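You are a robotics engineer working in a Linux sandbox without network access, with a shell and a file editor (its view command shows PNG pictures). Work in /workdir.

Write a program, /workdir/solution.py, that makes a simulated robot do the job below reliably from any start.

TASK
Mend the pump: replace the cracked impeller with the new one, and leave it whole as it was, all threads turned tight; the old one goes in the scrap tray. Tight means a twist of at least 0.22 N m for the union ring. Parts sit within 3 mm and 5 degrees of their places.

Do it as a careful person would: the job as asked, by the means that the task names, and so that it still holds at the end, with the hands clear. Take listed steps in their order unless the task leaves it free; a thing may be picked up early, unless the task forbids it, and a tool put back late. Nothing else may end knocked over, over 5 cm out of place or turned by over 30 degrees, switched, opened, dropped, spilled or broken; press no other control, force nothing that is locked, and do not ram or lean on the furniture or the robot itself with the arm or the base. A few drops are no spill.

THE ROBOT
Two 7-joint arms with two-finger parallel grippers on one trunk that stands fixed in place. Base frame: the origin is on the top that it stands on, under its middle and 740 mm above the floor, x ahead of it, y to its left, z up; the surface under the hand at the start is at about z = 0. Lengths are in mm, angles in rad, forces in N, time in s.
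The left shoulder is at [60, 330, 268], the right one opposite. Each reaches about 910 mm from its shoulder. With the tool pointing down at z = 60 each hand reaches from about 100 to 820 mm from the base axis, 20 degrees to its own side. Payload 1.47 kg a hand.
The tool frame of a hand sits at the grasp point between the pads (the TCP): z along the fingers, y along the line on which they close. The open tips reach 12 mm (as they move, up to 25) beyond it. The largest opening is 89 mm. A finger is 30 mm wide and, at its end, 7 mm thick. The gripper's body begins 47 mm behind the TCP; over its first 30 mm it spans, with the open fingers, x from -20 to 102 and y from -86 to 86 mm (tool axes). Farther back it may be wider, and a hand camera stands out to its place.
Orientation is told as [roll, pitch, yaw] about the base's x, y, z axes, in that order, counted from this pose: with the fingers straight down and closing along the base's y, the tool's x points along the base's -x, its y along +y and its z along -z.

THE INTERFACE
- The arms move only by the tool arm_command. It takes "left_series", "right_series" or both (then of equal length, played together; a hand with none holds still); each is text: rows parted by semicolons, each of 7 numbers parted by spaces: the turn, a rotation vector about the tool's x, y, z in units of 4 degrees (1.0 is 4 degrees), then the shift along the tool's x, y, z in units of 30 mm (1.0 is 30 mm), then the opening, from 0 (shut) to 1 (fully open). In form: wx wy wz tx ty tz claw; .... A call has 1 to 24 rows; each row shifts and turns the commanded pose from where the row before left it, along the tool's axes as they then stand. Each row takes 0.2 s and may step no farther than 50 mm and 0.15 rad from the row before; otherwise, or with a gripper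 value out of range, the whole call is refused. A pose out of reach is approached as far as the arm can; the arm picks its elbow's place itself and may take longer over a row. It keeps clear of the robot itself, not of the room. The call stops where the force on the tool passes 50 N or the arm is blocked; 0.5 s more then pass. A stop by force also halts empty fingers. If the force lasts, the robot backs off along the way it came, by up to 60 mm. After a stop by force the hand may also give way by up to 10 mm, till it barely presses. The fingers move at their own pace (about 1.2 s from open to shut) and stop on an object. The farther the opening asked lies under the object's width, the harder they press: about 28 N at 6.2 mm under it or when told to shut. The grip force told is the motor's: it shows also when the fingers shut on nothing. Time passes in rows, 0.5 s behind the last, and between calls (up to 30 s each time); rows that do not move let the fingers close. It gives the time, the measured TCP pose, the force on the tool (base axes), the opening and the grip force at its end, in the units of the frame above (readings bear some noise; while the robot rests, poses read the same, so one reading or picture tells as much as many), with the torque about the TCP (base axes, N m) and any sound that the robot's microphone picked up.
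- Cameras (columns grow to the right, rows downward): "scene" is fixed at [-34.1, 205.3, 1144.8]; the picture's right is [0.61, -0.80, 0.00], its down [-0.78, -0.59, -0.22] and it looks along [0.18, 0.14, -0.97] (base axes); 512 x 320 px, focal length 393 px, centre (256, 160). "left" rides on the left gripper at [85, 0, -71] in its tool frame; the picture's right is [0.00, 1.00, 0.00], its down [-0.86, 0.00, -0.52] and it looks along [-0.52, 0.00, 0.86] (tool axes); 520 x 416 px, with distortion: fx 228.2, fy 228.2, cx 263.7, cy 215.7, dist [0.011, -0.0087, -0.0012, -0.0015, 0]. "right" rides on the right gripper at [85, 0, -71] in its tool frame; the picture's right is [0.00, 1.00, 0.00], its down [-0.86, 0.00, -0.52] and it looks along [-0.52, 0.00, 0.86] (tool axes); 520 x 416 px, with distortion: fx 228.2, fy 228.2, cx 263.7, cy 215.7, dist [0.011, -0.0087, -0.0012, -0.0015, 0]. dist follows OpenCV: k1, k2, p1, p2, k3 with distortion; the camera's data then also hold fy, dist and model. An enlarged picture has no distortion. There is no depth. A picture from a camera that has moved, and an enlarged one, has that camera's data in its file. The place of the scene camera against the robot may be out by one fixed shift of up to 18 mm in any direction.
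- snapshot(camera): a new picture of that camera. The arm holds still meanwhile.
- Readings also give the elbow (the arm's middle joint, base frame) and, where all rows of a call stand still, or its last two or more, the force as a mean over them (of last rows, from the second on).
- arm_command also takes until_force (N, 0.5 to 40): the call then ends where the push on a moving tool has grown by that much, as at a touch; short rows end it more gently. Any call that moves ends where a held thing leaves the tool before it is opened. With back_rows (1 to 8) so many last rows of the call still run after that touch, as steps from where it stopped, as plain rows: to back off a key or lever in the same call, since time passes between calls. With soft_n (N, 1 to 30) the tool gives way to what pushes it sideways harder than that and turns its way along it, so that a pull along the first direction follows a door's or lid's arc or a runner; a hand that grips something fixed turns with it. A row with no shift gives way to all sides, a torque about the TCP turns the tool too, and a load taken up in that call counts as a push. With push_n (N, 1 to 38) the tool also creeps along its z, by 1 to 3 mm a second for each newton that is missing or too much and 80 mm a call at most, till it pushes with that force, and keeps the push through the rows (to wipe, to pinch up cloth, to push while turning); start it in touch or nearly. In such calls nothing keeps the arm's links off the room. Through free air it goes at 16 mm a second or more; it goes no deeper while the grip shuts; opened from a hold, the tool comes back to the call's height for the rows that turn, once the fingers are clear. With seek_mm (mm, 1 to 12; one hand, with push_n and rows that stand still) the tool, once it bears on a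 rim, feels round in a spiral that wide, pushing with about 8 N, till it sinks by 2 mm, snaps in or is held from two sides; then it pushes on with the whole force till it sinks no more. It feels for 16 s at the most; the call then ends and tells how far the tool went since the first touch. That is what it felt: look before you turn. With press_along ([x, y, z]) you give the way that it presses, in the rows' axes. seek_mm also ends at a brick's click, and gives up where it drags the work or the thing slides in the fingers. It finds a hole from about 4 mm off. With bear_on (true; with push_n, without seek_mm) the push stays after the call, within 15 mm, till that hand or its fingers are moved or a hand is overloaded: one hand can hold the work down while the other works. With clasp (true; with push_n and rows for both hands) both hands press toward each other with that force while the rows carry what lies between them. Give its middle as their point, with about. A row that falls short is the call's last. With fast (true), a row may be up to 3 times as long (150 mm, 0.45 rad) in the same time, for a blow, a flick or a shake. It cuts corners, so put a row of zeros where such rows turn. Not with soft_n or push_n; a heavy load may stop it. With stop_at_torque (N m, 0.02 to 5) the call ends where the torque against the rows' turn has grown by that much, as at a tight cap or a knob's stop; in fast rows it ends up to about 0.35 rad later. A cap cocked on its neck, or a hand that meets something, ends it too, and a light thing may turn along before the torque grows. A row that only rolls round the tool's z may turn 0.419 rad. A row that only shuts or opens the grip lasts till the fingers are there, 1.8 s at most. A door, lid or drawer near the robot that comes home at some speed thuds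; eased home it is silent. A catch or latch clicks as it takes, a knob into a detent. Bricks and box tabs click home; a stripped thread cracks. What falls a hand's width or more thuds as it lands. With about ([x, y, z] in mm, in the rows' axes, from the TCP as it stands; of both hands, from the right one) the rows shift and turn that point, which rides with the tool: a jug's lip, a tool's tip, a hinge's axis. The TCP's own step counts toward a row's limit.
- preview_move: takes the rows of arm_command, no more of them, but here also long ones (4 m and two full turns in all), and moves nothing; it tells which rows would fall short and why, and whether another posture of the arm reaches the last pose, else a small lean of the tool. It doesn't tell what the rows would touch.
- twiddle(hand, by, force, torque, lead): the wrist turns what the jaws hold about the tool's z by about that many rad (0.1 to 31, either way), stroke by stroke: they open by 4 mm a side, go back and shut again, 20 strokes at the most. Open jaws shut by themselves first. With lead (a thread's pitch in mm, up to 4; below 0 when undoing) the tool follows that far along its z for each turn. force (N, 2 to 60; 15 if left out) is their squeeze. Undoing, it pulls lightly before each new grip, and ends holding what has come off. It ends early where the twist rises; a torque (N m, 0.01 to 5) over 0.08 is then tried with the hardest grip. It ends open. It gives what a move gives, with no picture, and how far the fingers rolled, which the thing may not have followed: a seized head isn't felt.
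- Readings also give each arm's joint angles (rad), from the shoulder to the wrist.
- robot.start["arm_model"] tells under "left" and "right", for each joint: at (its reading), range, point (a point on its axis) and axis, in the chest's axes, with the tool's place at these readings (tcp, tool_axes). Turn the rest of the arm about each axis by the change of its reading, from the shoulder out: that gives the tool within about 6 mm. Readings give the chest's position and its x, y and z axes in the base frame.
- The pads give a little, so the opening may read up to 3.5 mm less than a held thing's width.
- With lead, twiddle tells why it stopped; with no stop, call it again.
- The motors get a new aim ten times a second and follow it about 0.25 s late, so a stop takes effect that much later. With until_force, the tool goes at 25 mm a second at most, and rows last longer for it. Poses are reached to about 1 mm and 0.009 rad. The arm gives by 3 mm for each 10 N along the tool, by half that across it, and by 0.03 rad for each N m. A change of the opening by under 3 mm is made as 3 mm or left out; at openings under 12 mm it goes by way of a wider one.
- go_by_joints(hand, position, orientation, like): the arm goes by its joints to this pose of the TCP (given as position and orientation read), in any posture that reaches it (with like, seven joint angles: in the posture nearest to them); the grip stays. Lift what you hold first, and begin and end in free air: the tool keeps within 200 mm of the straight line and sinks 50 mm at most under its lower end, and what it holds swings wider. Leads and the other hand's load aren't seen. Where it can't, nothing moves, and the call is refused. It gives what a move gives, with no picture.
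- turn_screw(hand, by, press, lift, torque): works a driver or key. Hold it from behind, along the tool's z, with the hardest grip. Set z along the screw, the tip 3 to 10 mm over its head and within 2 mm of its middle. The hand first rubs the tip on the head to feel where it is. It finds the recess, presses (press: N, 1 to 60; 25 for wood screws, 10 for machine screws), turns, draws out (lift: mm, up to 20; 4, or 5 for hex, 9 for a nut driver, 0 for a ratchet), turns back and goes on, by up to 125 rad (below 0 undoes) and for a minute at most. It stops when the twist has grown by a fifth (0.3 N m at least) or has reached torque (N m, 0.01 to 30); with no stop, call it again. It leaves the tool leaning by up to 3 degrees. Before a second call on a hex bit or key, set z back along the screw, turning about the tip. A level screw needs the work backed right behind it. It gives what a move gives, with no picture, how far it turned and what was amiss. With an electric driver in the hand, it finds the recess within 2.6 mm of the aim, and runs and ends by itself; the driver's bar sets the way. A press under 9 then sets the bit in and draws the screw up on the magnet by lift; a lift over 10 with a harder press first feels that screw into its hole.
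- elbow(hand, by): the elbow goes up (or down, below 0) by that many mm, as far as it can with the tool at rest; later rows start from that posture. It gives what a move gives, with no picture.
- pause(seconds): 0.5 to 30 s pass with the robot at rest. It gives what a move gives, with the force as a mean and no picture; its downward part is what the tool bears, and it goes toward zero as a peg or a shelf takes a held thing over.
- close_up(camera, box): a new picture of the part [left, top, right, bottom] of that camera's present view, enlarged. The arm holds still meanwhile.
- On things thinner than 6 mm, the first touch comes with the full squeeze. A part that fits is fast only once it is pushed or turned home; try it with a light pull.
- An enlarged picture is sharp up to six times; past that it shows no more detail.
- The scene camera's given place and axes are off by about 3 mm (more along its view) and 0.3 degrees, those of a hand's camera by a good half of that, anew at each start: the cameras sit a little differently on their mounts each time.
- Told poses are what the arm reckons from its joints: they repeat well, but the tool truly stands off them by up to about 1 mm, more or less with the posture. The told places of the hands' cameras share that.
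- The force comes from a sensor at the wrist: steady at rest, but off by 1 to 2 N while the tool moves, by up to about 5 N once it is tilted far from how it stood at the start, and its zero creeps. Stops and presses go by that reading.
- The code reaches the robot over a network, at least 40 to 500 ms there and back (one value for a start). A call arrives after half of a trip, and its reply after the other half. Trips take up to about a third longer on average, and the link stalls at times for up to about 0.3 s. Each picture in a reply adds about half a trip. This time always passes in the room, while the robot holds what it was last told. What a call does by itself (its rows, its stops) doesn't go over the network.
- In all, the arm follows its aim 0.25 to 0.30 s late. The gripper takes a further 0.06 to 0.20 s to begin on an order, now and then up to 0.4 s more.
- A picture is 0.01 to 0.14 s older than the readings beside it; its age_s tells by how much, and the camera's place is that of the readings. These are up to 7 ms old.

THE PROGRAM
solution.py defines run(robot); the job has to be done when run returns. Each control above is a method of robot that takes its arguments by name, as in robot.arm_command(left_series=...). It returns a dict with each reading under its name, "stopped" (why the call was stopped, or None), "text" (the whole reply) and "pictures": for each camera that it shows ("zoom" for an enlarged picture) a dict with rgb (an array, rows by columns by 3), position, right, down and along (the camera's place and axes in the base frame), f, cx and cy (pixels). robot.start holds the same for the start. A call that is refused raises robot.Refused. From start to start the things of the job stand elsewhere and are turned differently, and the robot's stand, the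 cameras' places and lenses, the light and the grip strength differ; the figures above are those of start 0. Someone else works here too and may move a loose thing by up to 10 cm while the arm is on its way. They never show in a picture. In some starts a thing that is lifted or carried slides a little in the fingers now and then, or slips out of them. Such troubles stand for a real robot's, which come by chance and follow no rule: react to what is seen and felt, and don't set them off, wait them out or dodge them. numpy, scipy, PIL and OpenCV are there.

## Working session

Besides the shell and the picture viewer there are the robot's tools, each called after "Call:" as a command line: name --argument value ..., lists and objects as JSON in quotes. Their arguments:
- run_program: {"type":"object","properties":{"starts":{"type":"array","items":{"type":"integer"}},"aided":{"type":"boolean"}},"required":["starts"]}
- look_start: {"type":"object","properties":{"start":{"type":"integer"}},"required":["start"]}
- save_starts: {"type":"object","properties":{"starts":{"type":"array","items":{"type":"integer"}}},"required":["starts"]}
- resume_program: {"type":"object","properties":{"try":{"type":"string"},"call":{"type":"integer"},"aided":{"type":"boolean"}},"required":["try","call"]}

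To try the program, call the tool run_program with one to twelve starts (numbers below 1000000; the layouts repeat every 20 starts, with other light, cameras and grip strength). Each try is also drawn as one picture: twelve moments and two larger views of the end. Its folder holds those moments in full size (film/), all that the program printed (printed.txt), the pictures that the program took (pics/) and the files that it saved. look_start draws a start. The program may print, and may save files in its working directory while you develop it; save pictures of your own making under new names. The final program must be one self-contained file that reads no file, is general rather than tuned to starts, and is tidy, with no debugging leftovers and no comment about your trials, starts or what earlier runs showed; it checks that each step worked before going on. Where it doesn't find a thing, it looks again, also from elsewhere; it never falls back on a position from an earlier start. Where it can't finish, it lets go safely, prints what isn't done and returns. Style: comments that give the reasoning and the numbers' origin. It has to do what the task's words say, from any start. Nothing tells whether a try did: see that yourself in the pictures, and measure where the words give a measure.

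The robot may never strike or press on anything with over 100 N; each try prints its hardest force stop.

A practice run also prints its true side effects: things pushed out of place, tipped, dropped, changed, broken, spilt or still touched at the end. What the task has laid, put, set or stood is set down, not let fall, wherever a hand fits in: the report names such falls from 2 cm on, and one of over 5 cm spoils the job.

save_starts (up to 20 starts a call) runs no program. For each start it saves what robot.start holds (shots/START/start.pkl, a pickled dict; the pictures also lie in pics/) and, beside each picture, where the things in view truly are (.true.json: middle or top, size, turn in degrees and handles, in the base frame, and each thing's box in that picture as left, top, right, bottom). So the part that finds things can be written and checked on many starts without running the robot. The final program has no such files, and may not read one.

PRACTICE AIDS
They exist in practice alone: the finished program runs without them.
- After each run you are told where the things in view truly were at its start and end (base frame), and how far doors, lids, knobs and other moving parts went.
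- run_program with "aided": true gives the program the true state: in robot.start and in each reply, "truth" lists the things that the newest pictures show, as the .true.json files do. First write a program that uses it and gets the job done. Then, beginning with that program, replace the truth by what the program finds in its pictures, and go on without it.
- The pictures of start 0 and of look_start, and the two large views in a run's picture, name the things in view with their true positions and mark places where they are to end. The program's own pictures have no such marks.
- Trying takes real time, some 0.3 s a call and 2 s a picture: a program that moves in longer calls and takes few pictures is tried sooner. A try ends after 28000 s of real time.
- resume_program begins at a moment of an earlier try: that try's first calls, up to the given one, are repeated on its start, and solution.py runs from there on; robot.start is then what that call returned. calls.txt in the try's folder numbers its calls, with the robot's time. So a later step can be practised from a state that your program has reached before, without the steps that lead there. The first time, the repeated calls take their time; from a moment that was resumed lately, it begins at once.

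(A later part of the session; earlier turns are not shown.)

```bash
cd /workdir && cat src/p1_base.py src/p2_kin.py src/p3_view.py src/p4_room.py
```

```text
"""Mend the pump: take off the union ring and the cover, swap the cracked impeller for
the new one, put the old one in the scrap tray, and close the pump tight again.

Lengths are in mm, angles in rad, forces in N; places are in the robot's base frame.
"""
import itertools
import math

import cv2
import numpy as np
from scipy import ndimage, optimize
from scipy.spatial.distance import cdist
from scipy.spatial.transform import Rotation

HANDS = ('left', 'right')
UP = np.array([0.0, 0.0, 1.0])
TOOL_DOWN = np.diag([-1.0, 1.0, -1.0])      # the tool's axes at orientation [0, 0, 0]


class Trouble(Exception):
    """A step has failed in a way that the step itself cannot put right."""


class Lost(Exception):
    """The part in the hand has slipped out of it."""


def other(hand):
    return HANDS[1 - HANDS.index(hand)]


def wrap(angle):
    return (angle + np.pi) % (2 * np.pi) - np.pi


def unit(v):
    return v / np.linalg.norm(v)


def at(xy, z):
    return np.array([xy[0], xy[1], z], float)


def apart(a, b):
    """Distance of two places as seen from above."""
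    return math.hypot(a[0] - b[0], a[1] - b[1])


def rz(a):
    c, s = np.cos(a), np.sin(a)
    o = np.zeros_like(c)
    return np.stack([c, -s, o, s, c, o, o, o, o + 1], -1).reshape(np.shape(a) + (3, 3))


def ry(a):
    c, s = np.cos(a), np.sin(a)
    o = np.zeros_like(c)
    return np.stack([c, o, s, o, o + 1, o, -s, o, c], -1).reshape(np.shape(a) + (3, 3))


def down(yaw, lean=0.0):
    """The tool's axes with the fingers down. A lean above 0 lays the hand over with its camera on top."""
    return rz(yaw) @ TOOL_DOWN @ ry(lean)


def yaw_of(axes):
    return math.atan2(-axes[0, 1], axes[1, 1])


def circle(n):
    a = np.arange(n) * 2 * np.pi / n
    return np.stack([np.cos(a), np.sin(a)], -1)


# ------------------------------------------------------------------ the robot's shape

# Link vectors of the arm at zero joint angles, from robot.start["arm_model"]. The left
# arm is the mirror image of the right one.
UPPER_ARM = np.array([52.5, 0.0, 293.0])
FOREARM = np.array([-77.5, 0.0, 342.5])
WRIST = np.array([-76.0, 0.0, 246.8])

# The links as balls, fitted to pictures of the arm: link, x, y, z, radius. Link 7 is the
# hand, in the tool's axes; its last six balls are the fingers, here shut.
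BALLS = np.array([
    (0, 0, 0, -250, 63), (0, 0, 0, -185, 52), (0, 0, 0, -120, 52), (0, -75, 0, -230, 32),
    (1, 0, 0, -60, 54), (1, 0, -5, 0, 58),
    (2, 0, 72, 0, 58), (2, 0, 66, 60, 56), (2, 0, 40, 120, 58), (2, 0, 0, 175, 54),
    (3, 20, 0, 240, 56), (3, 52, 0, 293, 52),
    (4, 0, -72, 0, 50), (4, -40, -82, 55, 44), (4, -75, -66, 105, 46), (4, -77, -5, 105, 52),
    (4, -77, 0, 160, 46),
    (5, 0, 0, -135, 44), (5, 0, -45, -90, 36), (5, 0, -70, -45, 34), (5, 0, -60, 0, 40),
    (6, 0, 0, 0, 46), (6, -76, 0, -10, 46), (6, -76, 0, 40, 45), (6, -76, 0, 90, 42),
    (7, 0, 0, -115, 42), (7, 0, 26, -78, 33), (7, 0, -26, -78, 33),
    (7, 55, 0, -98, 18), (7, 86, 0, -74, 23),
    (7, 0, 30, -52, 22), (7, 0, -30, -52, 22), (7, 0, 12, -22, 17), (7, 0, -12, -22, 17),
    (7, 0, 3, 6, 15), (7, 0, -3, 6, 15)], float)
LINK = BALLS[:, 0].astype(int)
RADIUS = BALLS[:, 4]
FINGERS = np.arange(len(BALLS)) >= len(BALLS) - 6
COLUMN = LINK <= 1                          # the part of an arm that cannot be moved aside
# The trunk: a foot with a plate on it, and a mast that leans back and bears a box.
TRUNK = np.array([(0, 0, 15, 54), (0, 0, 65, 42), (55, 0, 95, 30), (0, 0, 95, 32), (-80, 0, 100, 38),
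                  (-140, 0, 830, 110)] + [(-0.24 * h, 0, 100 + h, 22) for h in range(30, 680, 35)], float)


class Chain:
    """Kinematics of one arm, for many postures at once."""

    def __init__(self, hand, start):
        model = start['arm_model'][hand]
        self.shoulder = np.array(start['chest position']) + model['point'][0]
        self.range = np.array(model['range'])
        self.side = 1 if hand == 'left' else -1
        self.signs = np.array([-self.side, 1] * 3 + [-self.side])

    def frames(self, q):
        """Axes (..., 8, 3, 3) and origins (..., 8, 3) of the links; the last is the tool."""
        q = np.asarray(q) * self.signs + [0, 0, 0, 0, 0, 0, np.pi]
        axes = [np.broadcast_to(np.eye(3), q.shape[:-1] + (3, 3))]
        for i in range(7):
            axes.append(axes[-1] @ (ry if i % 2 else rz)(q[..., i]))
        elbow = self.shoulder + axes[3] @ UPPER_ARM
        wrist = elbow + axes[4] @ FOREARM
        origins = [np.broadcast_to(self.shoulder, elbow.shape)] * 4 + [elbow, wrist, wrist, wrist + axes[6] @ WRIST]
        return np.stack(axes, -3), np.stack(origins, -2)

    def tool(self, q):
        axes, origins = self.frames(q)
        return origins[..., 7, :], axes[..., 7, :, :]

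    def balls(self, q, opening):
        local = BALLS[:, 1:4] * [1, -self.side, 1]
        spread = np.array([0.38, 0.38, 0.5, 0.5, 0.5, 0.5]) * opening
        local[FINGERS, 1] += np.sign(local[FINGERS, 1]) * spread
        axes, origins = self.frames(q)
        return origins[..., LINK, :] + np.einsum('...bij,bj->...bi', axes[..., LINK, :, :], local)

    def postures(self, place, axes, count=36):
        """All postures for a tool pose, with the last joint at count angles round its circle.
        That angle fixes the wrist's centre, hence the elbow's bend; the rest has four branches."""
        q7 = wrap((np.arange(count) + 0.5) * 2 * np.pi / count)
        r6 = axes @ rz(-q7 - np.pi)
        back = np.einsum('nji,nj->ni', r6, self.shoulder - (place - r6 @ WRIST))
        a, b = np.linalg.norm(UPPER_ARM), np.linalg.norm(FOREARM)
        with np.errstate(invalid='ignore', divide='ignore'):
            q4 = (np.arccos(((back ** 2).sum(1) - a * a - b * b) / (2 * a * b))
                  + math.atan2(UPPER_ARM[0], UPPER_ARM[2]) - math.atan2(FOREARM[0], FOREARM[2]))
            v = -(ry(-q4) @ UPPER_ARM + FOREARM)
            first = np.arcsin(-back[:, 1] / v[:, 0])
            found = []
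            for q5 in (first, np.pi - first):
                q6 = np.arctan2(v[:, 0] * np.cos(q5), v[:, 2]) - np.arctan2(back[:, 0], back[:, 2])
                r3 = r6 @ ry(-q6) @ rz(-q5) @ ry(-q4)
                for s in (1, -1):
                    found.append(np.stack([np.arctan2(s * r3[:, 1, 2], s * r3[:, 0, 2]), s * np.arccos(r3[:, 2, 2]),
                                           np.arctan2(s * r3[:, 2, 1], -s * r3[:, 2, 0]), q4, q5, q6, q7], -1))
            q = wrap(np.concatenate(found)) * self.signs
            # Bending the wrist the other way (joint 6 below 0) would take swinging the tool up on the way there.
            return q[((q > self.range[:, 0]) & (q < self.range[:, 1])).all(1) & (q[:, 5] > 0)]

    def follow(self, q, shift=(0, 0, 0), turn=(0, 0, 0), steps=5):
        """The postures (..., steps, 7) that arm_command goes through for a straight move: it
        takes the smallest joint motion, so even a plain roll of the tool swings the elbow."""
        q, way = np.array(q, float), []
        twist = np.concatenate([np.divide(shift, 1000), turn])[:, None] / (3 * steps)
        for i in range(3 * steps):
            axes, origins = self.frames(q)
            pivots = np.stack([axes[..., j + 1, :, 1 if j % 2 else 2] * self.signs[j] for j in range(7)], -2)
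            rates = np.concatenate([np.cross(pivots, origins[..., 7:, :] - origins[..., 1:, :]) / 1000, pivots], -1)
            normal = np.swapaxes(rates, -1, -2) @ rates + 1e-5 * np.eye(6)
            q = q + (rates @ np.linalg.inv(normal) @ twist)[..., 0]
            if i % 3 == 2:
                way.append(q)
        return np.stack(way, -2)




# ------------------------------------------------------------------ pictures

# A hand's camera in the tool's axes: its place, and the (x, z) of its view and its picture's down.
CAMERA, CAMERA_ALONG, CAMERA_DOWN = np.array([85, 0, -71]), np.array([-0.52, 0.86]), np.array([-0.86, -0.52])
FINGER_ROW, LOAD_ROW = 245, 200     # in a hand's picture the fingers, and what they hold, lie below these rows
# Measured after white balance: hue and its spread in degrees, least and most saturation.
COLOURS = {'green': (122, 32, 0.17, 1), 'brass': (34, 13, 0.53, 1), 'blue': (213, 20, 0.25, 1),
           'red': (2, 9, 0.3, 1), 'brick': (18, 10, 0.28, 0.7), 'pale': (0, 180, 0, 0.22)}


class View:
    """A picture with its camera, white-balanced and sorted by colour."""

    def __init__(self, picture, tint=(1, 1, 1)):
        self.eye = np.array(picture['position'], float)
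        self.axes = np.array([picture[k] for k in ('right', 'down', 'along')], float)
        self.f, self.centre = picture['f'], np.array([picture['cx'], picture['cy']])
        rgb = np.asarray(picture['rgb'], np.float32)
        if 'dist' in picture:
            lens = np.array([[self.f, 0, self.centre[0]], [0, self.f, self.centre[1]], [0, 0, 1]])
            rgb = cv2.undistort(rgb, lens, np.array(picture['dist']))
        self.rgb = rgb / np.float32(tint)
        self.hue, self.sat, self.light = cv2.split(cv2.cvtColor(cv2.GaussianBlur(self.rgb, (0, 0), 0.7), cv2.COLOR_RGB2HSV))
        self.shown = np.pad(np.ones(np.subtract(self.hue.shape, 6), bool), 3)     # pixels that count

    def hide(self, balls):
        """Leave out the pixels that these balls (x, y, z, radius) cover."""
        hidden = np.zeros(self.shown.shape, np.uint8)
        for ball in balls:
            reach = np.linalg.norm(ball[:3] - self.eye)
            if reach > 1.05 * ball[3]:
                way = (ball[:3] - self.eye) / reach
                across = unit(np.cross(way, self.axes[0] + 0.1 * self.axes[1]))
                rim = circle(14) @ [across, np.cross(way, across)] * ball[3] * reach / math.sqrt(reach ** 2 - ball[3] ** 2)
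                uv, depth = self.pixels(ball[:3] + rim)
                if (depth > 0.1 * reach).all():
                    cv2.fillConvexPoly(hidden, np.int32(uv), 1)
        self.shown &= hidden == 0

    def pixels(self, points):
        local = (np.asarray(points) - self.eye) @ self.axes.T
        return self.centre + self.f * local[..., :2] / np.maximum(local[..., 2:], 1), local[..., 2]

    def point(self, uv, z):
        """The place at height z that a pixel shows."""
        uv = np.asarray(uv, float)
        ray = np.concatenate([(uv - self.centre) / self.f, np.ones(uv.shape[:-1] + (1,))], -1) @ self.axes
        return self.eye + ray * (z - self.eye[2]) / ray[..., 2:]

    def sample(self, image, points):
        """The image's values at these places, and whether the view shows each of them."""
        uv, depth = self.pixels(points)
        u, v = np.moveaxis(np.rint(uv).astype(int), -1, 0)
        height, width = self.shown.shape
        u, v = u.clip(0, width - 1), v.clip(0, height - 1)
        return image[v, u], self.shown[v, u] & (depth > 20)

    def colour(self, name):
        """Where the picture has the colour of a thing."""
        hue, spread, least, most = COLOURS[name]
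        return ((abs((self.hue - hue + 180) % 360 - 180) <= spread) & (self.sat >= least) & (self.sat <= most)
                & (self.light > 28))

    def bare(self, most=0.13):
        """Where the picture shows the dark grey bench. The floor is warmer (saturation over 0.07),
        but so is the bench where the wall throws light on it."""
        smooth = cv2.blur(self.rgb, (3, 3))
        return (np.ptp(smooth, axis=2) < np.minimum(most * self.light, 10)) & (self.light < 135) & (self.light > 25)

    def white(self, size):
        """Where the picture shows pale spots, under size pixels wide, that outshine their surroundings."""
        ground = cv2.morphologyEx(self.light, cv2.MORPH_OPEN, np.ones((size, size)))
        return self.colour('pale') & (self.light > 1.3 * ground + 8) & (ground < 135)


def tint_of(views):
    """A camera's colour cast: the colour that it gives to the grey bench in front of the robot."""
    spots = np.stack(np.meshgrid(np.arange(100, 400, 8), np.arange(-300, 300, 8), [0]), -1).reshape(-1, 3)
    colours = np.concatenate([rgb[shown] for rgb, shown in (v.sample(v.rgb, spots) for v in views)])
    colours = colours[(colours.mean(1) < 140) & (colours.mean(1) > 25)]
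    return np.median(colours / colours[:, 1:2], 0) if len(colours) > 50 else np.ones(3)


# ------------------------------------------------------------------ the room

CELL = 5
PLAN = np.stack(np.meshgrid(np.arange(-450, 950, CELL), np.arange(-1050, 1050, CELL), [0], indexing='ij'), -1)[:, :, 0]
BLOCK_HEIGHT = 280          # nothing on the bench is higher than the standing leaflet


def cell(xy):
    index = np.rint((np.asarray(xy)[..., :2] - PLAN[0, 0, :2]) / CELL).astype(int)
    return index[..., 0].clip(0, PLAN.shape[0] - 1), index[..., 1].clip(0, PLAN.shape[1] - 1)


def near(xy, radius):
    return np.hypot(PLAN[..., 0] - xy[0], PLAN[..., 1] - xy[1]) < radius


def patches(discs):
    return np.any([near(xy, radius) for xy, radius in discs], 0)


def blobs(mask):
    """The connected parts of a mask, largest first."""
    labels, count = ndimage.label(mask)
    sizes = np.bincount(labels.ravel(), minlength=count + 1)[1:]
    return (labels == i + 1 for i in np.argsort(-sizes))


def votes(views, masks, points):
    """How many of the views show each place in their mask, and how many show it at all."""
    samples = [view.sample(mask, points) for view, mask in zip(views, masks)]
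    return sum(value & shown for value, shown in samples) * 1.0, sum(shown for _, shown in samples) * 1.0


def share(views, masks, z):
    """For each cell, the share of the views that see their mask at height z above it."""
    hits, shown = votes(views, masks, PLAN + z * UP)
    return hits / (shown + 0.5)


class Room:
    """What pictures from several places tell about the bench, the wall and the things."""

    def __init__(self, views):
        self.views = views
        grey, self.seen = votes(views, [view.bare(0.055) for view in views], PLAN)
        core = next(blobs(ndimage.binary_opening(grey > 0.45 * self.seen, iterations=8)), None)
        if core is None:
            raise Trouble('the bench is not in view')
        # The bench is the rectangle round the grey area that has most of that area's rim on its sides.
        ways = circle(360).reshape(4, 90, 2)
        rim = ways @ PLAN[core & ~ndimage.binary_erosion(core)][:, :2].T
        best = (rim > rim.max(2, keepdims=True) - 10).sum((0, 2)).argmax()
        ways, edges = ways[:, best], rim[:, best].max(1)
        inside = edges - PLAN[..., :2] @ ways.T
        # The bench stands with a long side at the wall: the one with more brick and less floor beyond it.
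        brick = share(views, [view.colour('brick') for view in views], 0) > 0.3
        floor = share(views, [view.colour('pale') & (view.light > 70) for view in views], 0) > 0.3
        long_sides = (0, 2) if edges[0] + edges[2] < edges[1] + edges[3] else (1, 3)
        bands = [(inside[..., i] < -10) & (inside[..., i] > -150) & (np.delete(inside, i, -1).min(-1) > 0) for i in long_sides]
        walled = [(3 * brick[band].sum() - floor[band].sum()) / ((self.seen[band] > 0).sum() + 200) for band in bands]
        back = long_sides[np.argmax(walled)]
        # No floor shows on that side, so there the wider test tells how far the bench goes.
        self.bare_masks = [view.bare() for view in views]
        bare = (votes(views, self.bare_masks, PLAN)[0] > 0.2 * self.seen) & (np.delete(inside, back, -1).min(-1) > 0)
        self.bare = next(blobs(ndimage.binary_opening(bare, iterations=4)))
        self.wall = ways[back], np.percentile(PLAN[self.bare][:, :2] @ ways[back], 99.7)
        inside[..., back] += self.wall[1] - edges[back]
        self.margin = inside.min(-1)
        self.covered, self.field = np.zeros_like(core), None

    def peaks(self, score, least):
        score, found = score * (self.margin > 10), []
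        while score.max() > least and len(found) < 3:
            found.append(PLAN.reshape(-1, 3)[score.argmax(), :2] * 1.0)
            score[near(found[-1], 60)] = 0
        return found

    def pumps(self):
        """Likely places of the pump: brass over a green ring over a blue motor. The leaflet has
        drawings of it, but these do not line up in views from different places."""
        def mean_share(name, z, radius):
            return ndimage.uniform_filter(share(self.views, [v.colour(name) for v in self.views], z), 2 * radius // CELL + 1)
        return self.peaks(mean_share('green', 116, 25) * mean_share('brass', 142, 8) * (0.2 + mean_share('blue', 45, 30)), 0.01)

    def tray(self, views):
        """The middle of the red tray (130 x 90 mm) and the way of its long side, if most of it is in view."""
        blob = next(blobs((share(views, [v.colour('red') for v in views], 14) > 0.4) & (self.margin > 0)), None)
        if blob is not None and blob.sum() * CELL ** 2 > 0.5 * 130 * 90:
            middle, sides, angle = cv2.minAreaRect(np.float32(PLAN[blob][:, :2]))
            if min(sides) > 65 and 100 < max(sides) < 190:
                return np.array([*middle, math.radians(angle + 90 * (sides[1] > sides[0]))])

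    def sightings(self, part, views, taken):
        """Likely places of a loose part: a spot of its colour, with bare bench round it, outside
        the taken (place, radius) patches."""
        masks = [v.white(int(60 * v.f / v.eye[2]) | 1) if part.colour == 'white' else part.likeness(v) > 0.7 for v in views]
        spot = ndimage.gaussian_filter(share(views, masks, 0.55 * part.height), 0.45 * part.radius / CELL)
        allowed = ~ndimage.binary_dilation(self.covered, iterations=4) & ~patches(taken) & (self.margin > 25)
        return self.peaks(spot * ndimage.uniform_filter(1.0 * (self.bare | (self.seen == 0)), 21) * allowed, 0.08)

    def map_obstacles(self, pump, known):
        """A large patch that covers the bench, outside the known (place, radius) patches, is an obstacle
        as high as no view looks through it. Hidden cells are taken to be like the nearest seen one."""
        pump = np.array([1e4, 1e4]) if pump is None else pump
        for view in self.views:
            view.hide([(*pump, z, radius) for z, radius in ((30, 48), (70, 48), (110, 42), (150, 24))])
        self.seen = votes(self.views, self.bare_masks, PLAN)[1]
        rest = (self.margin > 0) & ~patches(known)
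        covered = ndimage.binary_opening(rest & (self.seen > 0) & ~self.bare & (self.margin > 15), iterations=3)
        large = [blob for blob in blobs(covered) if blob.sum() * CELL ** 2 > 8000]
        covered = np.any(large + [covered & False], 0)
        nearest = ndimage.distance_transform_edt(~covered & ~self.bare, return_distances=False, return_indices=True)
        self.covered = covered[tuple(nearest)] & rest
        through = [ndimage.binary_erosion(mask & self.bare[cell(v.point(np.dstack(np.indices(mask.shape)[::-1]), 0))], iterations=2)
                   for v, mask in zip(self.views, self.bare_masks)]
        levels, coarse = np.arange(0, 420, 2 * CELL), self.covered[::2, ::2]
        solid = np.zeros(coarse.shape + levels.shape, bool)
        columns = PLAN[::2, ::2][coarse][:, None] + levels[:, None] * UP
        # The leaflet has its back to the wall, give or take 15 degrees, and rises by 2 mm for each mm from its
        # front edge. No view from the front shows that slope.
        backwards = (rz(np.radians(np.arange(-15, 16, 5))) @ at(self.wall[0], 0))[:, :2].T
        tops = np.full(len(columns), 0.0)
        for blob in large:
            depth = (columns[:, 0, :2] @ backwards - (PLAN[blob][:, :2] @ backwards).min(0)).min(1)
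            tops = np.maximum(tops, np.minimum(2.5 * depth + 15, BLOCK_HEIGHT))
        solid[coarse] = (votes(self.views, through, columns)[0].cumsum(1) == 0) & (levels <= tops[:, None])
        self.field = ndimage.distance_transform_edt(~solid) * 2 * CELL if solid.any() else None

    def distance(self, points):
        """From points to the wall or the nearest obstacle."""
        gap = self.wall[1] - points[..., :2] @ self.wall[0]
        if self.field is not None:
            index = np.moveaxis((points - PLAN[0, 0]) / (2 * CELL), -1, 0)
            gap = np.minimum(gap, ndimage.map_coordinates(self.field, index, order=1, mode='nearest'))
        return gap
```

```bash
cd /workdir && cat src/p5_parts.py src/p6_arms.py
```

```text
# ------------------------------------------------------------------ the parts

FINGER_HALF = 15            # half of a finger's width


def square_to(axis):
    """Two directions at right angles to an axis and to each other."""
    across = unit(np.cross(axis, [0.6, 0.8, 0] if abs(axis[2]) > 0.5 else UP))
    return np.array([across, np.cross(axis, across)])


class Part:
    """A loose part. All are round: outline lists the coloured pieces as (radius, height) pairs, counted
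    from the part's foot, as measured in close pictures. Its pose is its foot's place and its axis."""

    def __init__(self, name, colour, outline, width, handle, seat, rotor=(), hole=()):
        self.name, self.colour, self.outline, self.rotor, self.hole = name, colour, outline, rotor, hole
        self.width = width      # where the fingers take it
        self.handle = handle    # the heights between which they may do so
        self.seat = seat        # its foot's height in the whole pump
        self.radius, self.height = np.concatenate(outline).max(0)
        self.tips = 21 if hole else 25      # how far past the TCP the fingertips then reach
        self.grip = handle[0] + self.tips   # the TCP's height over its foot
        self.opening = width + (15 if hole else 20)
        self.place = None       # where it was last seen, out of the pump and the hands
        self.standing = True    # whether it is thought to stand there upright on the bench
        self.posture = None     # the arm's posture when it was set down there
        self.top = None         # the TCP's height with the fingertips on it in the whole pump

    def lowest(self, foot, axis):
        radius, height = np.concatenate(self.outline + [np.reshape(self.rotor, (-1, 2))]).T
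        return foot[2] + (height * axis[2] - radius * math.hypot(*axis[:2])).min()

    def likeness(self, view):
        """How far each pixel has the part's colour, from 0 to 1."""
        red, green, blue = cv2.split(cv2.GaussianBlur(view.rgb, (0, 0), 0.7))
        if self.colour == 'green':
            return np.clip(((green - np.maximum(red, blue)) / (view.light + 10) - 0.03) / 0.08, 0, 1)
        if self.colour == 'brass':
            return np.clip(((red - blue) / (view.light + 10) - 0.2) / 0.2, 0, 1) * (abs(view.hue - 32) < 18)
        bench = np.median(view.light[view.shown & (view.sat < 0.15)]) if (view.shown & (view.sat < 0.15)).any() else 255
        return np.clip((view.light / bench - 1.1) / 0.25, 0, 1) * (view.sat < 0.27)

    def gain(self, view):
        """What each pixel adds to the worth of a silhouette that covers it."""
        likeness = self.likeness(view)
        gain = 2 * likeness - 1
        if self.colour == 'brass':          # highlights on it are as pale as the pump's wooden board
            gain = np.minimum(gain, np.clip((view.sat - 0.5) / 0.12, 0.1, 1))
        if self.colour == 'white':
            # In shade, white is hardly lighter than the bench, so the outline's edges count most:
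            # the sum of a field's divergence over the silhouette is its flux through the outline.
            rows, columns = np.gradient(np.log(cv2.GaussianBlur(view.light, (0, 0), 1.0) + 10))
            size = np.hypot(rows, columns) + 0.03
            gain = likeness - 0.3 - 25 * (np.gradient(rows / size, axis=0) + np.gradient(columns / size, axis=1))
        return np.float32(gain * view.shown)

    def silhouette(self, view, foot, axis):
        rim = circle(32) @ square_to(axis)

        def fill(*pieces):
            mask = np.zeros(view.shown.shape, np.uint8)
            for piece in pieces:
                uv = view.pixels(np.concatenate([foot + z * axis + r * rim for r, z in piece]))[0]
                cv2.fillConvexPoly(mask, cv2.convexHull(np.int32(uv.clip(-2000, 2000) * 16)), 255, cv2.LINE_AA, 4)
            return mask
        mask = fill(*self.outline)
        if self.hole:                       # one sees through the ring where one sees through both of its ends
            mask = cv2.subtract(mask, np.minimum(fill(self.hole[:1]), fill(self.hole[1:])))
        if self.rotor and (view.eye - foot) @ axis < self.rotor[1][1]:
            mask = cv2.subtract(mask, fill(self.rotor))
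        return mask * np.float32(1 / 255)

    def fit(self, views, pose, guesses, tries=1):
        """Fit the numbers of pose(numbers) -> (foot, axis) to pictures, from the best few guesses. Gives
        that pose and the overlap of model and pictures there (1 is perfect)."""
        gains = [self.gain(view) for view in views]

        def loss(numbers):
            return -sum(np.vdot(self.silhouette(view, *pose(numbers)), gain) for view, gain in zip(views, gains))

        def refine(numbers, step):
            simplex = numbers + step * np.vstack([0 * numbers, np.eye(len(numbers))])
            return optimize.minimize(loss, numbers, method='Nelder-Mead', options={
                'initial_simplex': simplex, 'xatol': 0.08 * step, 'fatol': np.inf, 'maxfev': 250}).x
        best = min((refine(np.array(numbers, float), 4) for numbers in sorted(guesses, key=loss)[:tries]), key=loss)
        foot, axis = pose(refine(best, 1))
        both = either = 0
        for view in views:
            mask, likeness = self.silhouette(view, foot, axis) * view.shown, self.likeness(view) * view.shown
            reach = int(8 * view.f / np.linalg.norm(foot - view.eye)) + 1
            both += np.minimum(mask, likeness).sum()
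            either += np.maximum(mask, likeness * cv2.dilate(mask, np.ones((2 * reach + 1,) * 2))).sum()
        return foot, axis, both / (either + 1)

    def locate(self, views, around):
        """Foot, axis and overlap of the part, however it lies, from pictures of a place taken from several sides."""
        middle = np.concatenate(self.outline)[:, 1].mean()
        grid = around + np.mgrid[-60:61:4, -60:61:4, -40:49:4].reshape(3, -1).T
        score = 0
        for view in views:
            blur = 0.6 * self.radius * view.f / np.linalg.norm(around - view.eye)
            spot = self.likeness(view) if self.colour == 'white' else self.gain(view).clip(0)
            value, shown = view.sample(cv2.GaussianBlur(spot * view.shown, (0, 0), blur), grid)
            score = score + np.sqrt(value * shown)
        centre = grid[(score * (grid[:, 2] > 5)).argmax()]

        def pose(numbers):                  # the axis as a vector of 30 mm, so that all numbers weigh alike
            return numbers[:3] - middle * unit(numbers[3:]), unit(numbers[3:])
        axes = [rz(turn) @ ry(tilt) @ UP for tilt in np.radians(np.arange(0, 181, 22.5))
                for turn in np.linspace(0, 2 * np.pi, 1 + round(12 * np.sin(tilt)), endpoint=False)]
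        return self.fit(views, pose, [np.append(centre, 30 * axis) for axis in axes], tries=3)

    def hold(self, foot, axis, axes, floor):
        """The TCP's place at which fingers with these axes get most of the handle between their pads, clear
        of the floor and the part's wider pieces; and how good that hold is, from 0 to 1."""
        handle = foot + np.linspace(*self.handle, 12)[:, None] * axis
        places = handle.mean(0) - np.mgrid[-25:26, 0:1, 0:30].reshape(3, -1).T @ axes.T
        local = (handle - places[:, None]) @ axes
        depth = np.minimum(FINGER_HALF + 2 - abs(local[..., 0]), self.tips - local[..., 2])
        edges = places[:, None] + [(x, 0, self.tips - z) for x in (-FINGER_HALF, FINGER_HALF) for z in range(0, 50, 4)] @ axes.T
        height = (edges - foot) @ axis
        on_part = (height < self.handle[0]) & (np.linalg.norm(edges - foot - height[..., None] * axis, axis=-1) < self.radius + 2)
        clear = (edges[..., 2] > floor + 1.5) & ~(on_part & (not self.hole))
        worth = (depth / 6).clip(0, 1).mean(1) * clear.all(1) - 0.002 * abs(local[..., 0].mean(1))
        return places[worth.argmax()], worth.max()


def new_parts():
    impeller = [[(16, 21.3), (16, 23.8)], [(14, 23), (14, 31)], [(7, 23), (7, 47), (6, 48)]]
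    cover = [[(18, 0), (18, 5)], [(23.5, 5), (23.5, 8.5)], [(15.5, 8), (11, 24)], [(7.4, 24), (7.4, 50), (6, 54)]]
    rotor = [(11.5, 0), (11.5, 21.3)]
    # The handles keep the fingertips 2 to 3 mm above the bench, the cover's cone and the impeller's vanes.
    return (Part('union ring', 'green', [[(29, 0), (29, 17), (28, 18)]], 58, (3, 17), 102, hole=[(24, 0), (16, 18)]),
            Part('cover', 'brass', cover, 14.7, (28, 50), 106),
            Part('cracked impeller', 'brass', impeller, 14, (34, 47), 78, rotor),
            Part('new impeller', 'white', impeller, 14, (34, 47), 78, rotor))


# ------------------------------------------------------------------ moving and looking

OPENING = 89                # the jaws' largest opening
CARRY = 205                 # TCP height for travel: whatever is held then clears the pump by 20 mm
LOW = 62                    # a foot this high clears all loose things, and does not bounce far if it slips
YAWS = np.arange(24) * np.pi / 12


def ball_gap(points, radii, balls):
    """The least gap between each set of balls (..., n, 3) and fixed ones (x, y, z, radius)."""
    gaps = (cdist(points.reshape(-1, 3), balls[:, :3]) - balls[:, 3]).min(1)
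    return (gaps.reshape(points.shape[:-1]) - radii).min(-1)


def between(a, b, count):
    return a[..., None, :] + (b - a)[..., None, :] * np.linspace(0, 1, count)[:, None]


class Arms:
    """Both arms: their readings, cameras and straight moves, and the planning of longer ones."""

    def __init__(self, robot):
        self.robot, self.state = robot, robot.start
        self.chain = {hand: Chain(hand, robot.start) for hand in HANDS}
        self.claw = {hand: min(1.0, self.read(hand, 'grip_width') / OPENING) for hand in HANDS}
        self.held = dict.fromkeys(HANDS)
        # Rows count from the commanded pose, which no reading tells: a hand that a grip has pulled
        # aside stays there until it moves again. So it is kept track of here.
        self.aim = {hand: self.pose(hand) for hand in HANDS}
        self.tint = dict.fromkeys(HANDS + ('scene',), (1, 1, 1))
        self.random = np.random.default_rng(0)
        self.room = None
        self.things = lambda: []        # upright cylinders on the bench: (place, radius, height)

    def call(self, control, **arguments):
        reply = getattr(self.robot, control)(**arguments)
        if 'left_position' in reply:
            self.state = reply
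        watch(self, control, arguments, reply)  #D
        for hand, part in self.held.items():
            if part and self.read(hand, 'grip_width') < part.width - 6:
                self.held[hand], self.aim[hand] = None, self.pose(hand)
                part.place, part.standing = self.place(hand)[:2], False
                raise Lost(part)
        return reply

    def read(self, hand, what):
        return np.array(self.state[f'{hand}_{what}'], float)

    def place(self, hand):
        return self.read(hand, 'position')

    def axes(self, hand):
        return Rotation.from_euler('xyz', self.read(hand, 'orientation')).as_matrix() @ TOOL_DOWN

    def pose(self, hand):
        return self.place(hand), self.axes(hand)

    def joints(self, hand):
        return self.read(hand, 'joint angles')

    def balls(self, hand):
        return np.column_stack([self.chain[hand].balls(self.joints(hand), self.read(hand, 'grip_width')), RADIUS])

    # ---- pictures

    def robot_balls(self, camera):
        """The parts of the robot that a camera may have in view, a little enlarged."""
        balls = [self.balls(hand)[LINK < (6 if hand == camera else 8)] for hand in HANDS]
        return np.concatenate(balls + [TRUNK]) + [0, 0, 0, 8]

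    def view(self, camera, picture, balls):
        view = View(picture, self.tint[camera])
        view.hide(balls)
        if camera in HANDS:
            view.shown[LOAD_ROW if self.held[camera] else FINGER_ROW:] = False
        return view

    def shot(self, camera):
        return camera, self.call('snapshot', camera=camera)['pictures'][camera], self.robot_balls(camera)

    def look(self, camera):
        return self.view(*self.shot(camera))

    def quarter_turns(self, hand):
        """Yields with the hand as it stands and at each quarter turn from there that is free. Only the
        last joint turns, so the arm stays where it is."""
        yield
        first = self.joints(hand)
        for angle in sorted(wrap(first[6] + np.pi / 2 * np.arange(1, 4)).clip(-2.9, 2.9), key=lambda a: abs(a - first[6])):
            path = [self.joints(hand), np.append(first[:6], angle)]
            if self.room and self.slack(hand, between(*path, 30), OPENING, avoid=self.balls(other(hand))).min() < 0:
                continue
            if self.travel(hand, path):
                yield

    def panorama(self, hand):
        return [self.shot(hand) for _ in self.quarter_turns(hand)]

    def zoom(self, hand, point, half):
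        """An enlarged picture of what lies within half mm of a point."""
        lens = self.robot.start['pictures'][hand]
        height, width = np.shape(lens['rgb'])[:2]
        x, y, z = self.axes(hand).T @ (point - self.place(hand)) - CAMERA
        depth = CAMERA_ALONG @ (x, z)
        middle = np.array([lens['cx'], lens['cy']]) + lens['f'] * np.array([y, CAMERA_DOWN @ (x, z)]) / depth
        size = np.array([1.25, 1]) * np.clip(half * lens['f'] / depth, 36, height / 2 - 1)
        middle = middle.clip(size, [width, height] - size)
        box = [int(v) for v in (*(middle - size), *(middle + size))]
        return View(self.call('close_up', camera=hand, box=box)['pictures']['zoom'], self.tint[hand])

    # ---- straight moves

    def shift(self, hand, by=(0, 0, 0), turn=(0, 0, 0), step=25, spin=0.14, rows=1, **stops):
        """Shift the tool (base axes) and turn it (its own axes) in even rows of at most step mm
        and spin rad. Gives the reason if the move was stopped."""
        by, turn, (place, axes) = np.array(by, float), np.array(turn, float), self.aim[hand]
        count = max(rows, math.ceil(np.linalg.norm(by) / step), math.ceil(np.linalg.norm(turn) / spin))
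        text = [' '.join(f'{v:.5f}' for v in (*np.degrees(turn) / 4 / count,
                                              *Rotation.from_rotvec(-turn * i / count).apply(axes.T @ by) / 30 / count,
                                              self.claw[hand])) for i in range(count)]
        for first in range(0, count, 24):
            stopped = self.call('arm_command', **{f'{hand}_series': '; '.join(text[first:first + 24])}, **stops)['stopped']
            if stopped or 'push_n' in stops:
                self.aim[hand] = self.pose(hand)
                return stopped
        self.aim[hand] = place + by, axes @ Rotation.from_rotvec(turn).as_matrix()

    def move(self, hand, place, axes=None, **how):
        """Go straight to a pose, upright unless axes are given."""
        here, now = self.aim[hand]
        axes = down(yaw_of(now)) if axes is None else axes
        return self.shift(hand, place - here, Rotation.from_matrix(now.T @ axes).as_rotvec(), **how)

    def settle(self, hand, place, axes=None):
        """Go to a pose in free air and take out what the first move has missed."""
        axes = down(yaw_of(self.aim[hand][1])) if axes is None else axes
        for _ in range(3):
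            stopped = self.move(hand, place, axes)
            self.aim[hand] = self.pose(hand)
            if stopped or np.linalg.norm(self.place(hand) - place) < 0.35:
                return

    def sink(self, hand, height, **how):
        return self.shift(hand, (height - self.aim[hand][0][2]) * UP, **how)

    def rise(self, hand, height=CARRY, **how):
        if self.place(hand)[2] < height - 3:
            return self.sink(hand, height, **how)

    def jaws(self, hand, opening):
        """Set the opening and give the width that the jaws come to."""
        self.claw[hand] = float(np.clip(opening / OPENING, 0, 1))
        self.shift(hand)
        return float(self.read(hand, 'grip_width'))

    # ---- planning

    def slack(self, hand, q, opening, touching=None, avoid=None):
        """How much more than a safe gap (mm) the postures q keep from the room, the things, the
        trunk, the other arm's column, the balls in avoid, the arm itself and its joints' limits.
        A thing at the place touching is what the hand works on, and does not count."""
        chain, part = self.chain[hand], self.held[hand]
        balls = chain.balls(q, opening)
        points, radii = balls[..., ~COLUMN, :], RADIUS[~COLUMN]
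        gaps = [(points[..., 2] - radii + 30 * FINGERS[~COLUMN]).min(-1) - 10]
        if part and touching is None:
            place, axes = chain.tool(q)
            load = place + axes[..., 2] * (part.grip - part.radius)
            points, radii = np.concatenate([points, load[..., None, :]], -2), np.append(radii, part.radius + 3)
        fixed = np.concatenate([TRUNK, self.balls(other(hand))[COLUMN]] + ([] if avoid is None else [avoid]))
        own = np.linalg.norm(balls[..., LINK >= 6, None, :] - balls[..., None, LINK <= 2, :], axis=-1)
        gaps += [(self.room.distance(points) - radii).min(-1) - 12,
                 ball_gap(points, radii, fixed) - 10,
                 (own - RADIUS[LINK >= 6, None] - RADIUS[LINK <= 2]).min((-1, -2)) - 8,
                 200 * (np.minimum(q - chain.range[:, 0], chain.range[:, 1] - q).min(-1) - 0.06),
                 100 * (q[..., 3] - 0.55)]           # the elbow is straight at 0.4 rad
        for xy, radius, height in self.things():
            if touching is None or apart(xy, touching) > 20:
                out = np.hypot(points[..., 0] - xy[0], points[..., 1] - xy[1]) - radius
                gaps.append((np.hypot(out.clip(0), (points[..., 2] - height).clip(0)) - radii).min(-1) - 3)
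        self.gaps = gaps  #D
        return np.min(gaps, 0)

    def options(self, hand, xy, low, opening, roll=0, like=None, touching=None, lean=0.0, yaws=YAWS):
        """Ways to work at a place, best first: (slack, postures from the travel height straight down
        to low and on through a turn by roll). With like, postures near that one are preferred."""
        chain, touching = self.chain[hand], xy if touching is None else touching
        q = np.concatenate([chain.postures(at(xy, low), down(yaw, lean), 30 if len(yaws) > 1 else 120) for yaw in yaws])
        if len(q) == 0:
            return []
        usual, weight = (self.joints(hand), 0.25) if like is None else (like, 3)

        def cost(slack, q):
            return 3 * np.exp(-np.maximum(slack, -60) / 15) + weight * np.linalg.norm((q - usual) * [1, 1, 1, 1, 1, 1, 0.6], axis=-1)
        q = q[np.argsort(cost(self.slack(hand, q, opening, touching), q))[:400 if roll else 120]]
        lift = max(0, CARRY - low) * UP
        sweeps = [chain.follow(q, lift, steps=4)[:, ::-1], q[:, None]]
        if roll:
            sweeps.append(chain.follow(q, turn=roll * UP))
            sweeps.append(chain.follow(sweeps[-1][:, -1], lift, steps=2))
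        sweeps = np.concatenate(sweeps, 1)
        slack = self.slack(hand, sweeps, opening, touching).min(1)
        return [(slack[i], sweeps[i]) for i in np.argsort(cost(slack, q))[:40] if slack[i] > -8]

    def path(self, hand, start, goal, avoid=None):
        """Postures to pass through, on straight lines in joint space, or None."""
        opening = self.read(hand, 'grip_width')
        need = min(4, self.slack(hand, np.array([start, goal]), opening, avoid=avoid).min() - 2)
        count = 8 + int(12 * abs(goal - start).max())
        if self.slack(hand, between(start, goal, count), opening, avoid=avoid).min() > need:
            return [start, goal]
        for spread in (0.15, 0.3, 0.5, 0.8, 1.1):
            vias = start + (goal - start) * self.random.uniform(0.2, 0.8, (150, 1)) + self.random.normal(0, spread, (150, 7))
            vias = vias[self.slack(hand, vias, opening, avoid=avoid) > need + 10][:40]
            if len(vias):
                legs = np.concatenate([between(start, vias, count), between(vias, goal, count)], 1)
                length = np.linalg.norm(vias - start, axis=1) + np.linalg.norm(vias - goal, axis=1)
                clear = self.slack(hand, legs, opening, avoid=avoid).min(1) > need
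                if clear.any():
                    return [start, vias[clear][length[clear].argmin()], goal]

    def pieces(self, hand, path):
        """The path in pieces so short that the robot has no other way to take between their ends."""
        way = [path[0]]
        for a, b in zip(path, path[1:]):
            size = (abs(b - a) * [1, 1, 1, 1, 1, 1, 0.45]).max() / 0.8
            if self.held[hand]:
                size = max(1.5 * size, np.linalg.norm(np.diff(self.chain[hand].tool(between(a, b, 9))[0], axis=0), axis=1).sum() / 110)
            way += list(between(a, b, 2 + int(size))[1:])
        return way

    def lowered(self, hand, path):
        """The way from the present posture along a path, with the held part no higher than it has to be."""
        chain, part, way = self.chain[hand], self.held[hand], [self.joints(hand)]
        path = self.pieces(hand, path)
        for i, q in enumerate(path):
            lower = chain.follow(q, min(0, LOW + part.grip - chain.tool(q)[0][2]) * UP, steps=3)[::-1]
            legs = [between(way[-1], lower, 8)] + [between(lower, then, 8) for then in path[i + 1:i + 2]]
            clear = self.slack(hand, np.concatenate(legs, 1), part.width).min(1) > 3
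            way.append(lower[clear.argmax()] if clear.any() else q)
        return way

    def astray(self, hand, q):
        return np.linalg.norm(self.chain[hand].balls(self.joints(hand), 0) - self.chain[hand].balls(q, 0), axis=1).max()

    def carry(self, hand, q):
        """Take the tool to where it is in posture q, at 100 mm a second, if the arm can follow on its own.
        A part that slips at the pace of go_by_joints is flung off the bench."""
        (place, axes), (here, now) = self.chain[hand].tool(q), self.aim[hand]
        way = self.chain[hand].follow(self.joints(hand), place - here, Rotation.from_matrix(axes @ now.T).as_rotvec())
        slack = self.slack(hand, np.vstack([self.joints(hand), q, way]), self.held[hand].width, avoid=self.balls(other(hand)))
        if slack[2:].min() > min(0, slack[:2].min() - 3):
            return self.move(hand, place, axes, step=20)

    def travel(self, hand, path):
        way = self.pieces(hand, path)[1:]
        for q in way:
            if self.held[hand]:
                if self.carry(hand, q):
                    return False
                if self.astray(hand, q) < (8 if q is way[-1] else 25):
                    continue
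            place, axes = self.chain[hand].tool(q)
            try:
                reply = self.call('go_by_joints', hand=hand, position=place.tolist(), like=q.tolist(),
                                  orientation=Rotation.from_matrix(axes @ TOOL_DOWN).as_euler('xyz').tolist())
            except self.robot.Refused as error:
                note('refused', error)  #D
                return False
            self.aim[hand] = self.pose(hand)
            if reply['stopped'] or self.astray(hand, q) > 40:
                note('travel ended', reply['stopped'], self.joints(hand) - q)  #D
                return False
        return True

    def make_way(self, hand, swept):
        """See that this idle arm is clear of the balls that the other is going to sweep."""
        chain, now = self.chain[hand], self.joints(hand)

        def gap(q):
            return ball_gap(chain.balls(q, OPENING)[..., ~COLUMN, :], RADIUS[~COLUMN], swept)
        if gap(now) > 25:
            return True
        # Postures near and far with the hand high and roughly downward. An upright upper arm is left out:
        # there the first and third joints are in line, and share a turn as they like.
        q = now + self.random.normal(0, [1, 0.6, 0.7, 0.6, 0.3, 0.6, 0], (4000, 7)) * self.random.uniform(0.2, 1.2, (4000, 1))
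        place, axes = chain.tool(q)
        q = q[(place[:, 2] > 300) & (axes[:, 2, 2] < -0.7) & (abs(q[:, 1]) > 0.15) & (q[:, 5] > 0.4)][:1200]
        avoid = self.balls(other(hand))
        slack, gaps = self.slack(hand, q, OPENING, avoid=avoid), gap(q)
        cost = 3 * np.exp(-slack.clip(-60) / 20) + 6 * np.exp(-gaps / 80) + 0.4 * np.linalg.norm(q - now, axis=1)
        q = q[[i for i in np.argsort(cost) if slack[i] > -8 and gaps[i] > 15][:60]]
        if len(q):
            on_way = self.slack(hand, between(now, q, 16), OPENING, avoid=avoid).min(1)
            for goal in q[np.argsort(on_way < min(4, self.slack(hand, now, OPENING, avoid=avoid) - 2), kind='stable')][:5]:
                path = self.path(hand, self.joints(hand), goal, avoid)
                note('make way', hand, goal, self.slack(hand, goal, OPENING, avoid=avoid), gap(goal), path and len(path))  #D
                if path and self.travel(hand, path):
                    return True
        return gap(self.joints(hand)) > 10

    def visit(self, hand, xy, low, opening, **how):
        """Bring a hand over xy, ready to go straight down to low. Gives the posture that it will have down there."""
        for each in HANDS:
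            if not self.held[each]:
                self.rise(each)
        options = self.options(hand, xy, low, opening, **how)
        for slack, sweep in options[:3] + options[3::6]:
            start = self.chain[hand].follow(self.joints(hand), max(0, CARRY - self.place(hand)[2]) * UP)[-1]
            path = self.path(hand, start, sweep[0])
            note('visit', hand, xy, 'slack', slack, sweep[4], path and len(path))  #D
            if path:
                path = self.lowered(hand, path) if self.held[hand] else path
                postures = np.concatenate([between(a, b, 2 + 28 // len(path)) for a, b in zip(path, path[1:])] + [sweep])
                balls = self.chain[hand].balls(postures, OPENING)
                swept = np.column_stack([balls.reshape(-1, 3), np.tile(RADIUS + 20 * FINGERS, len(postures))])
                if self.make_way(other(hand), swept) and self.travel(hand, path):
                    return sweep[4]
        raise Trouble(f'the {hand} hand finds no way to ({xy[0]:.0f}, {xy[1]:.0f})')
```

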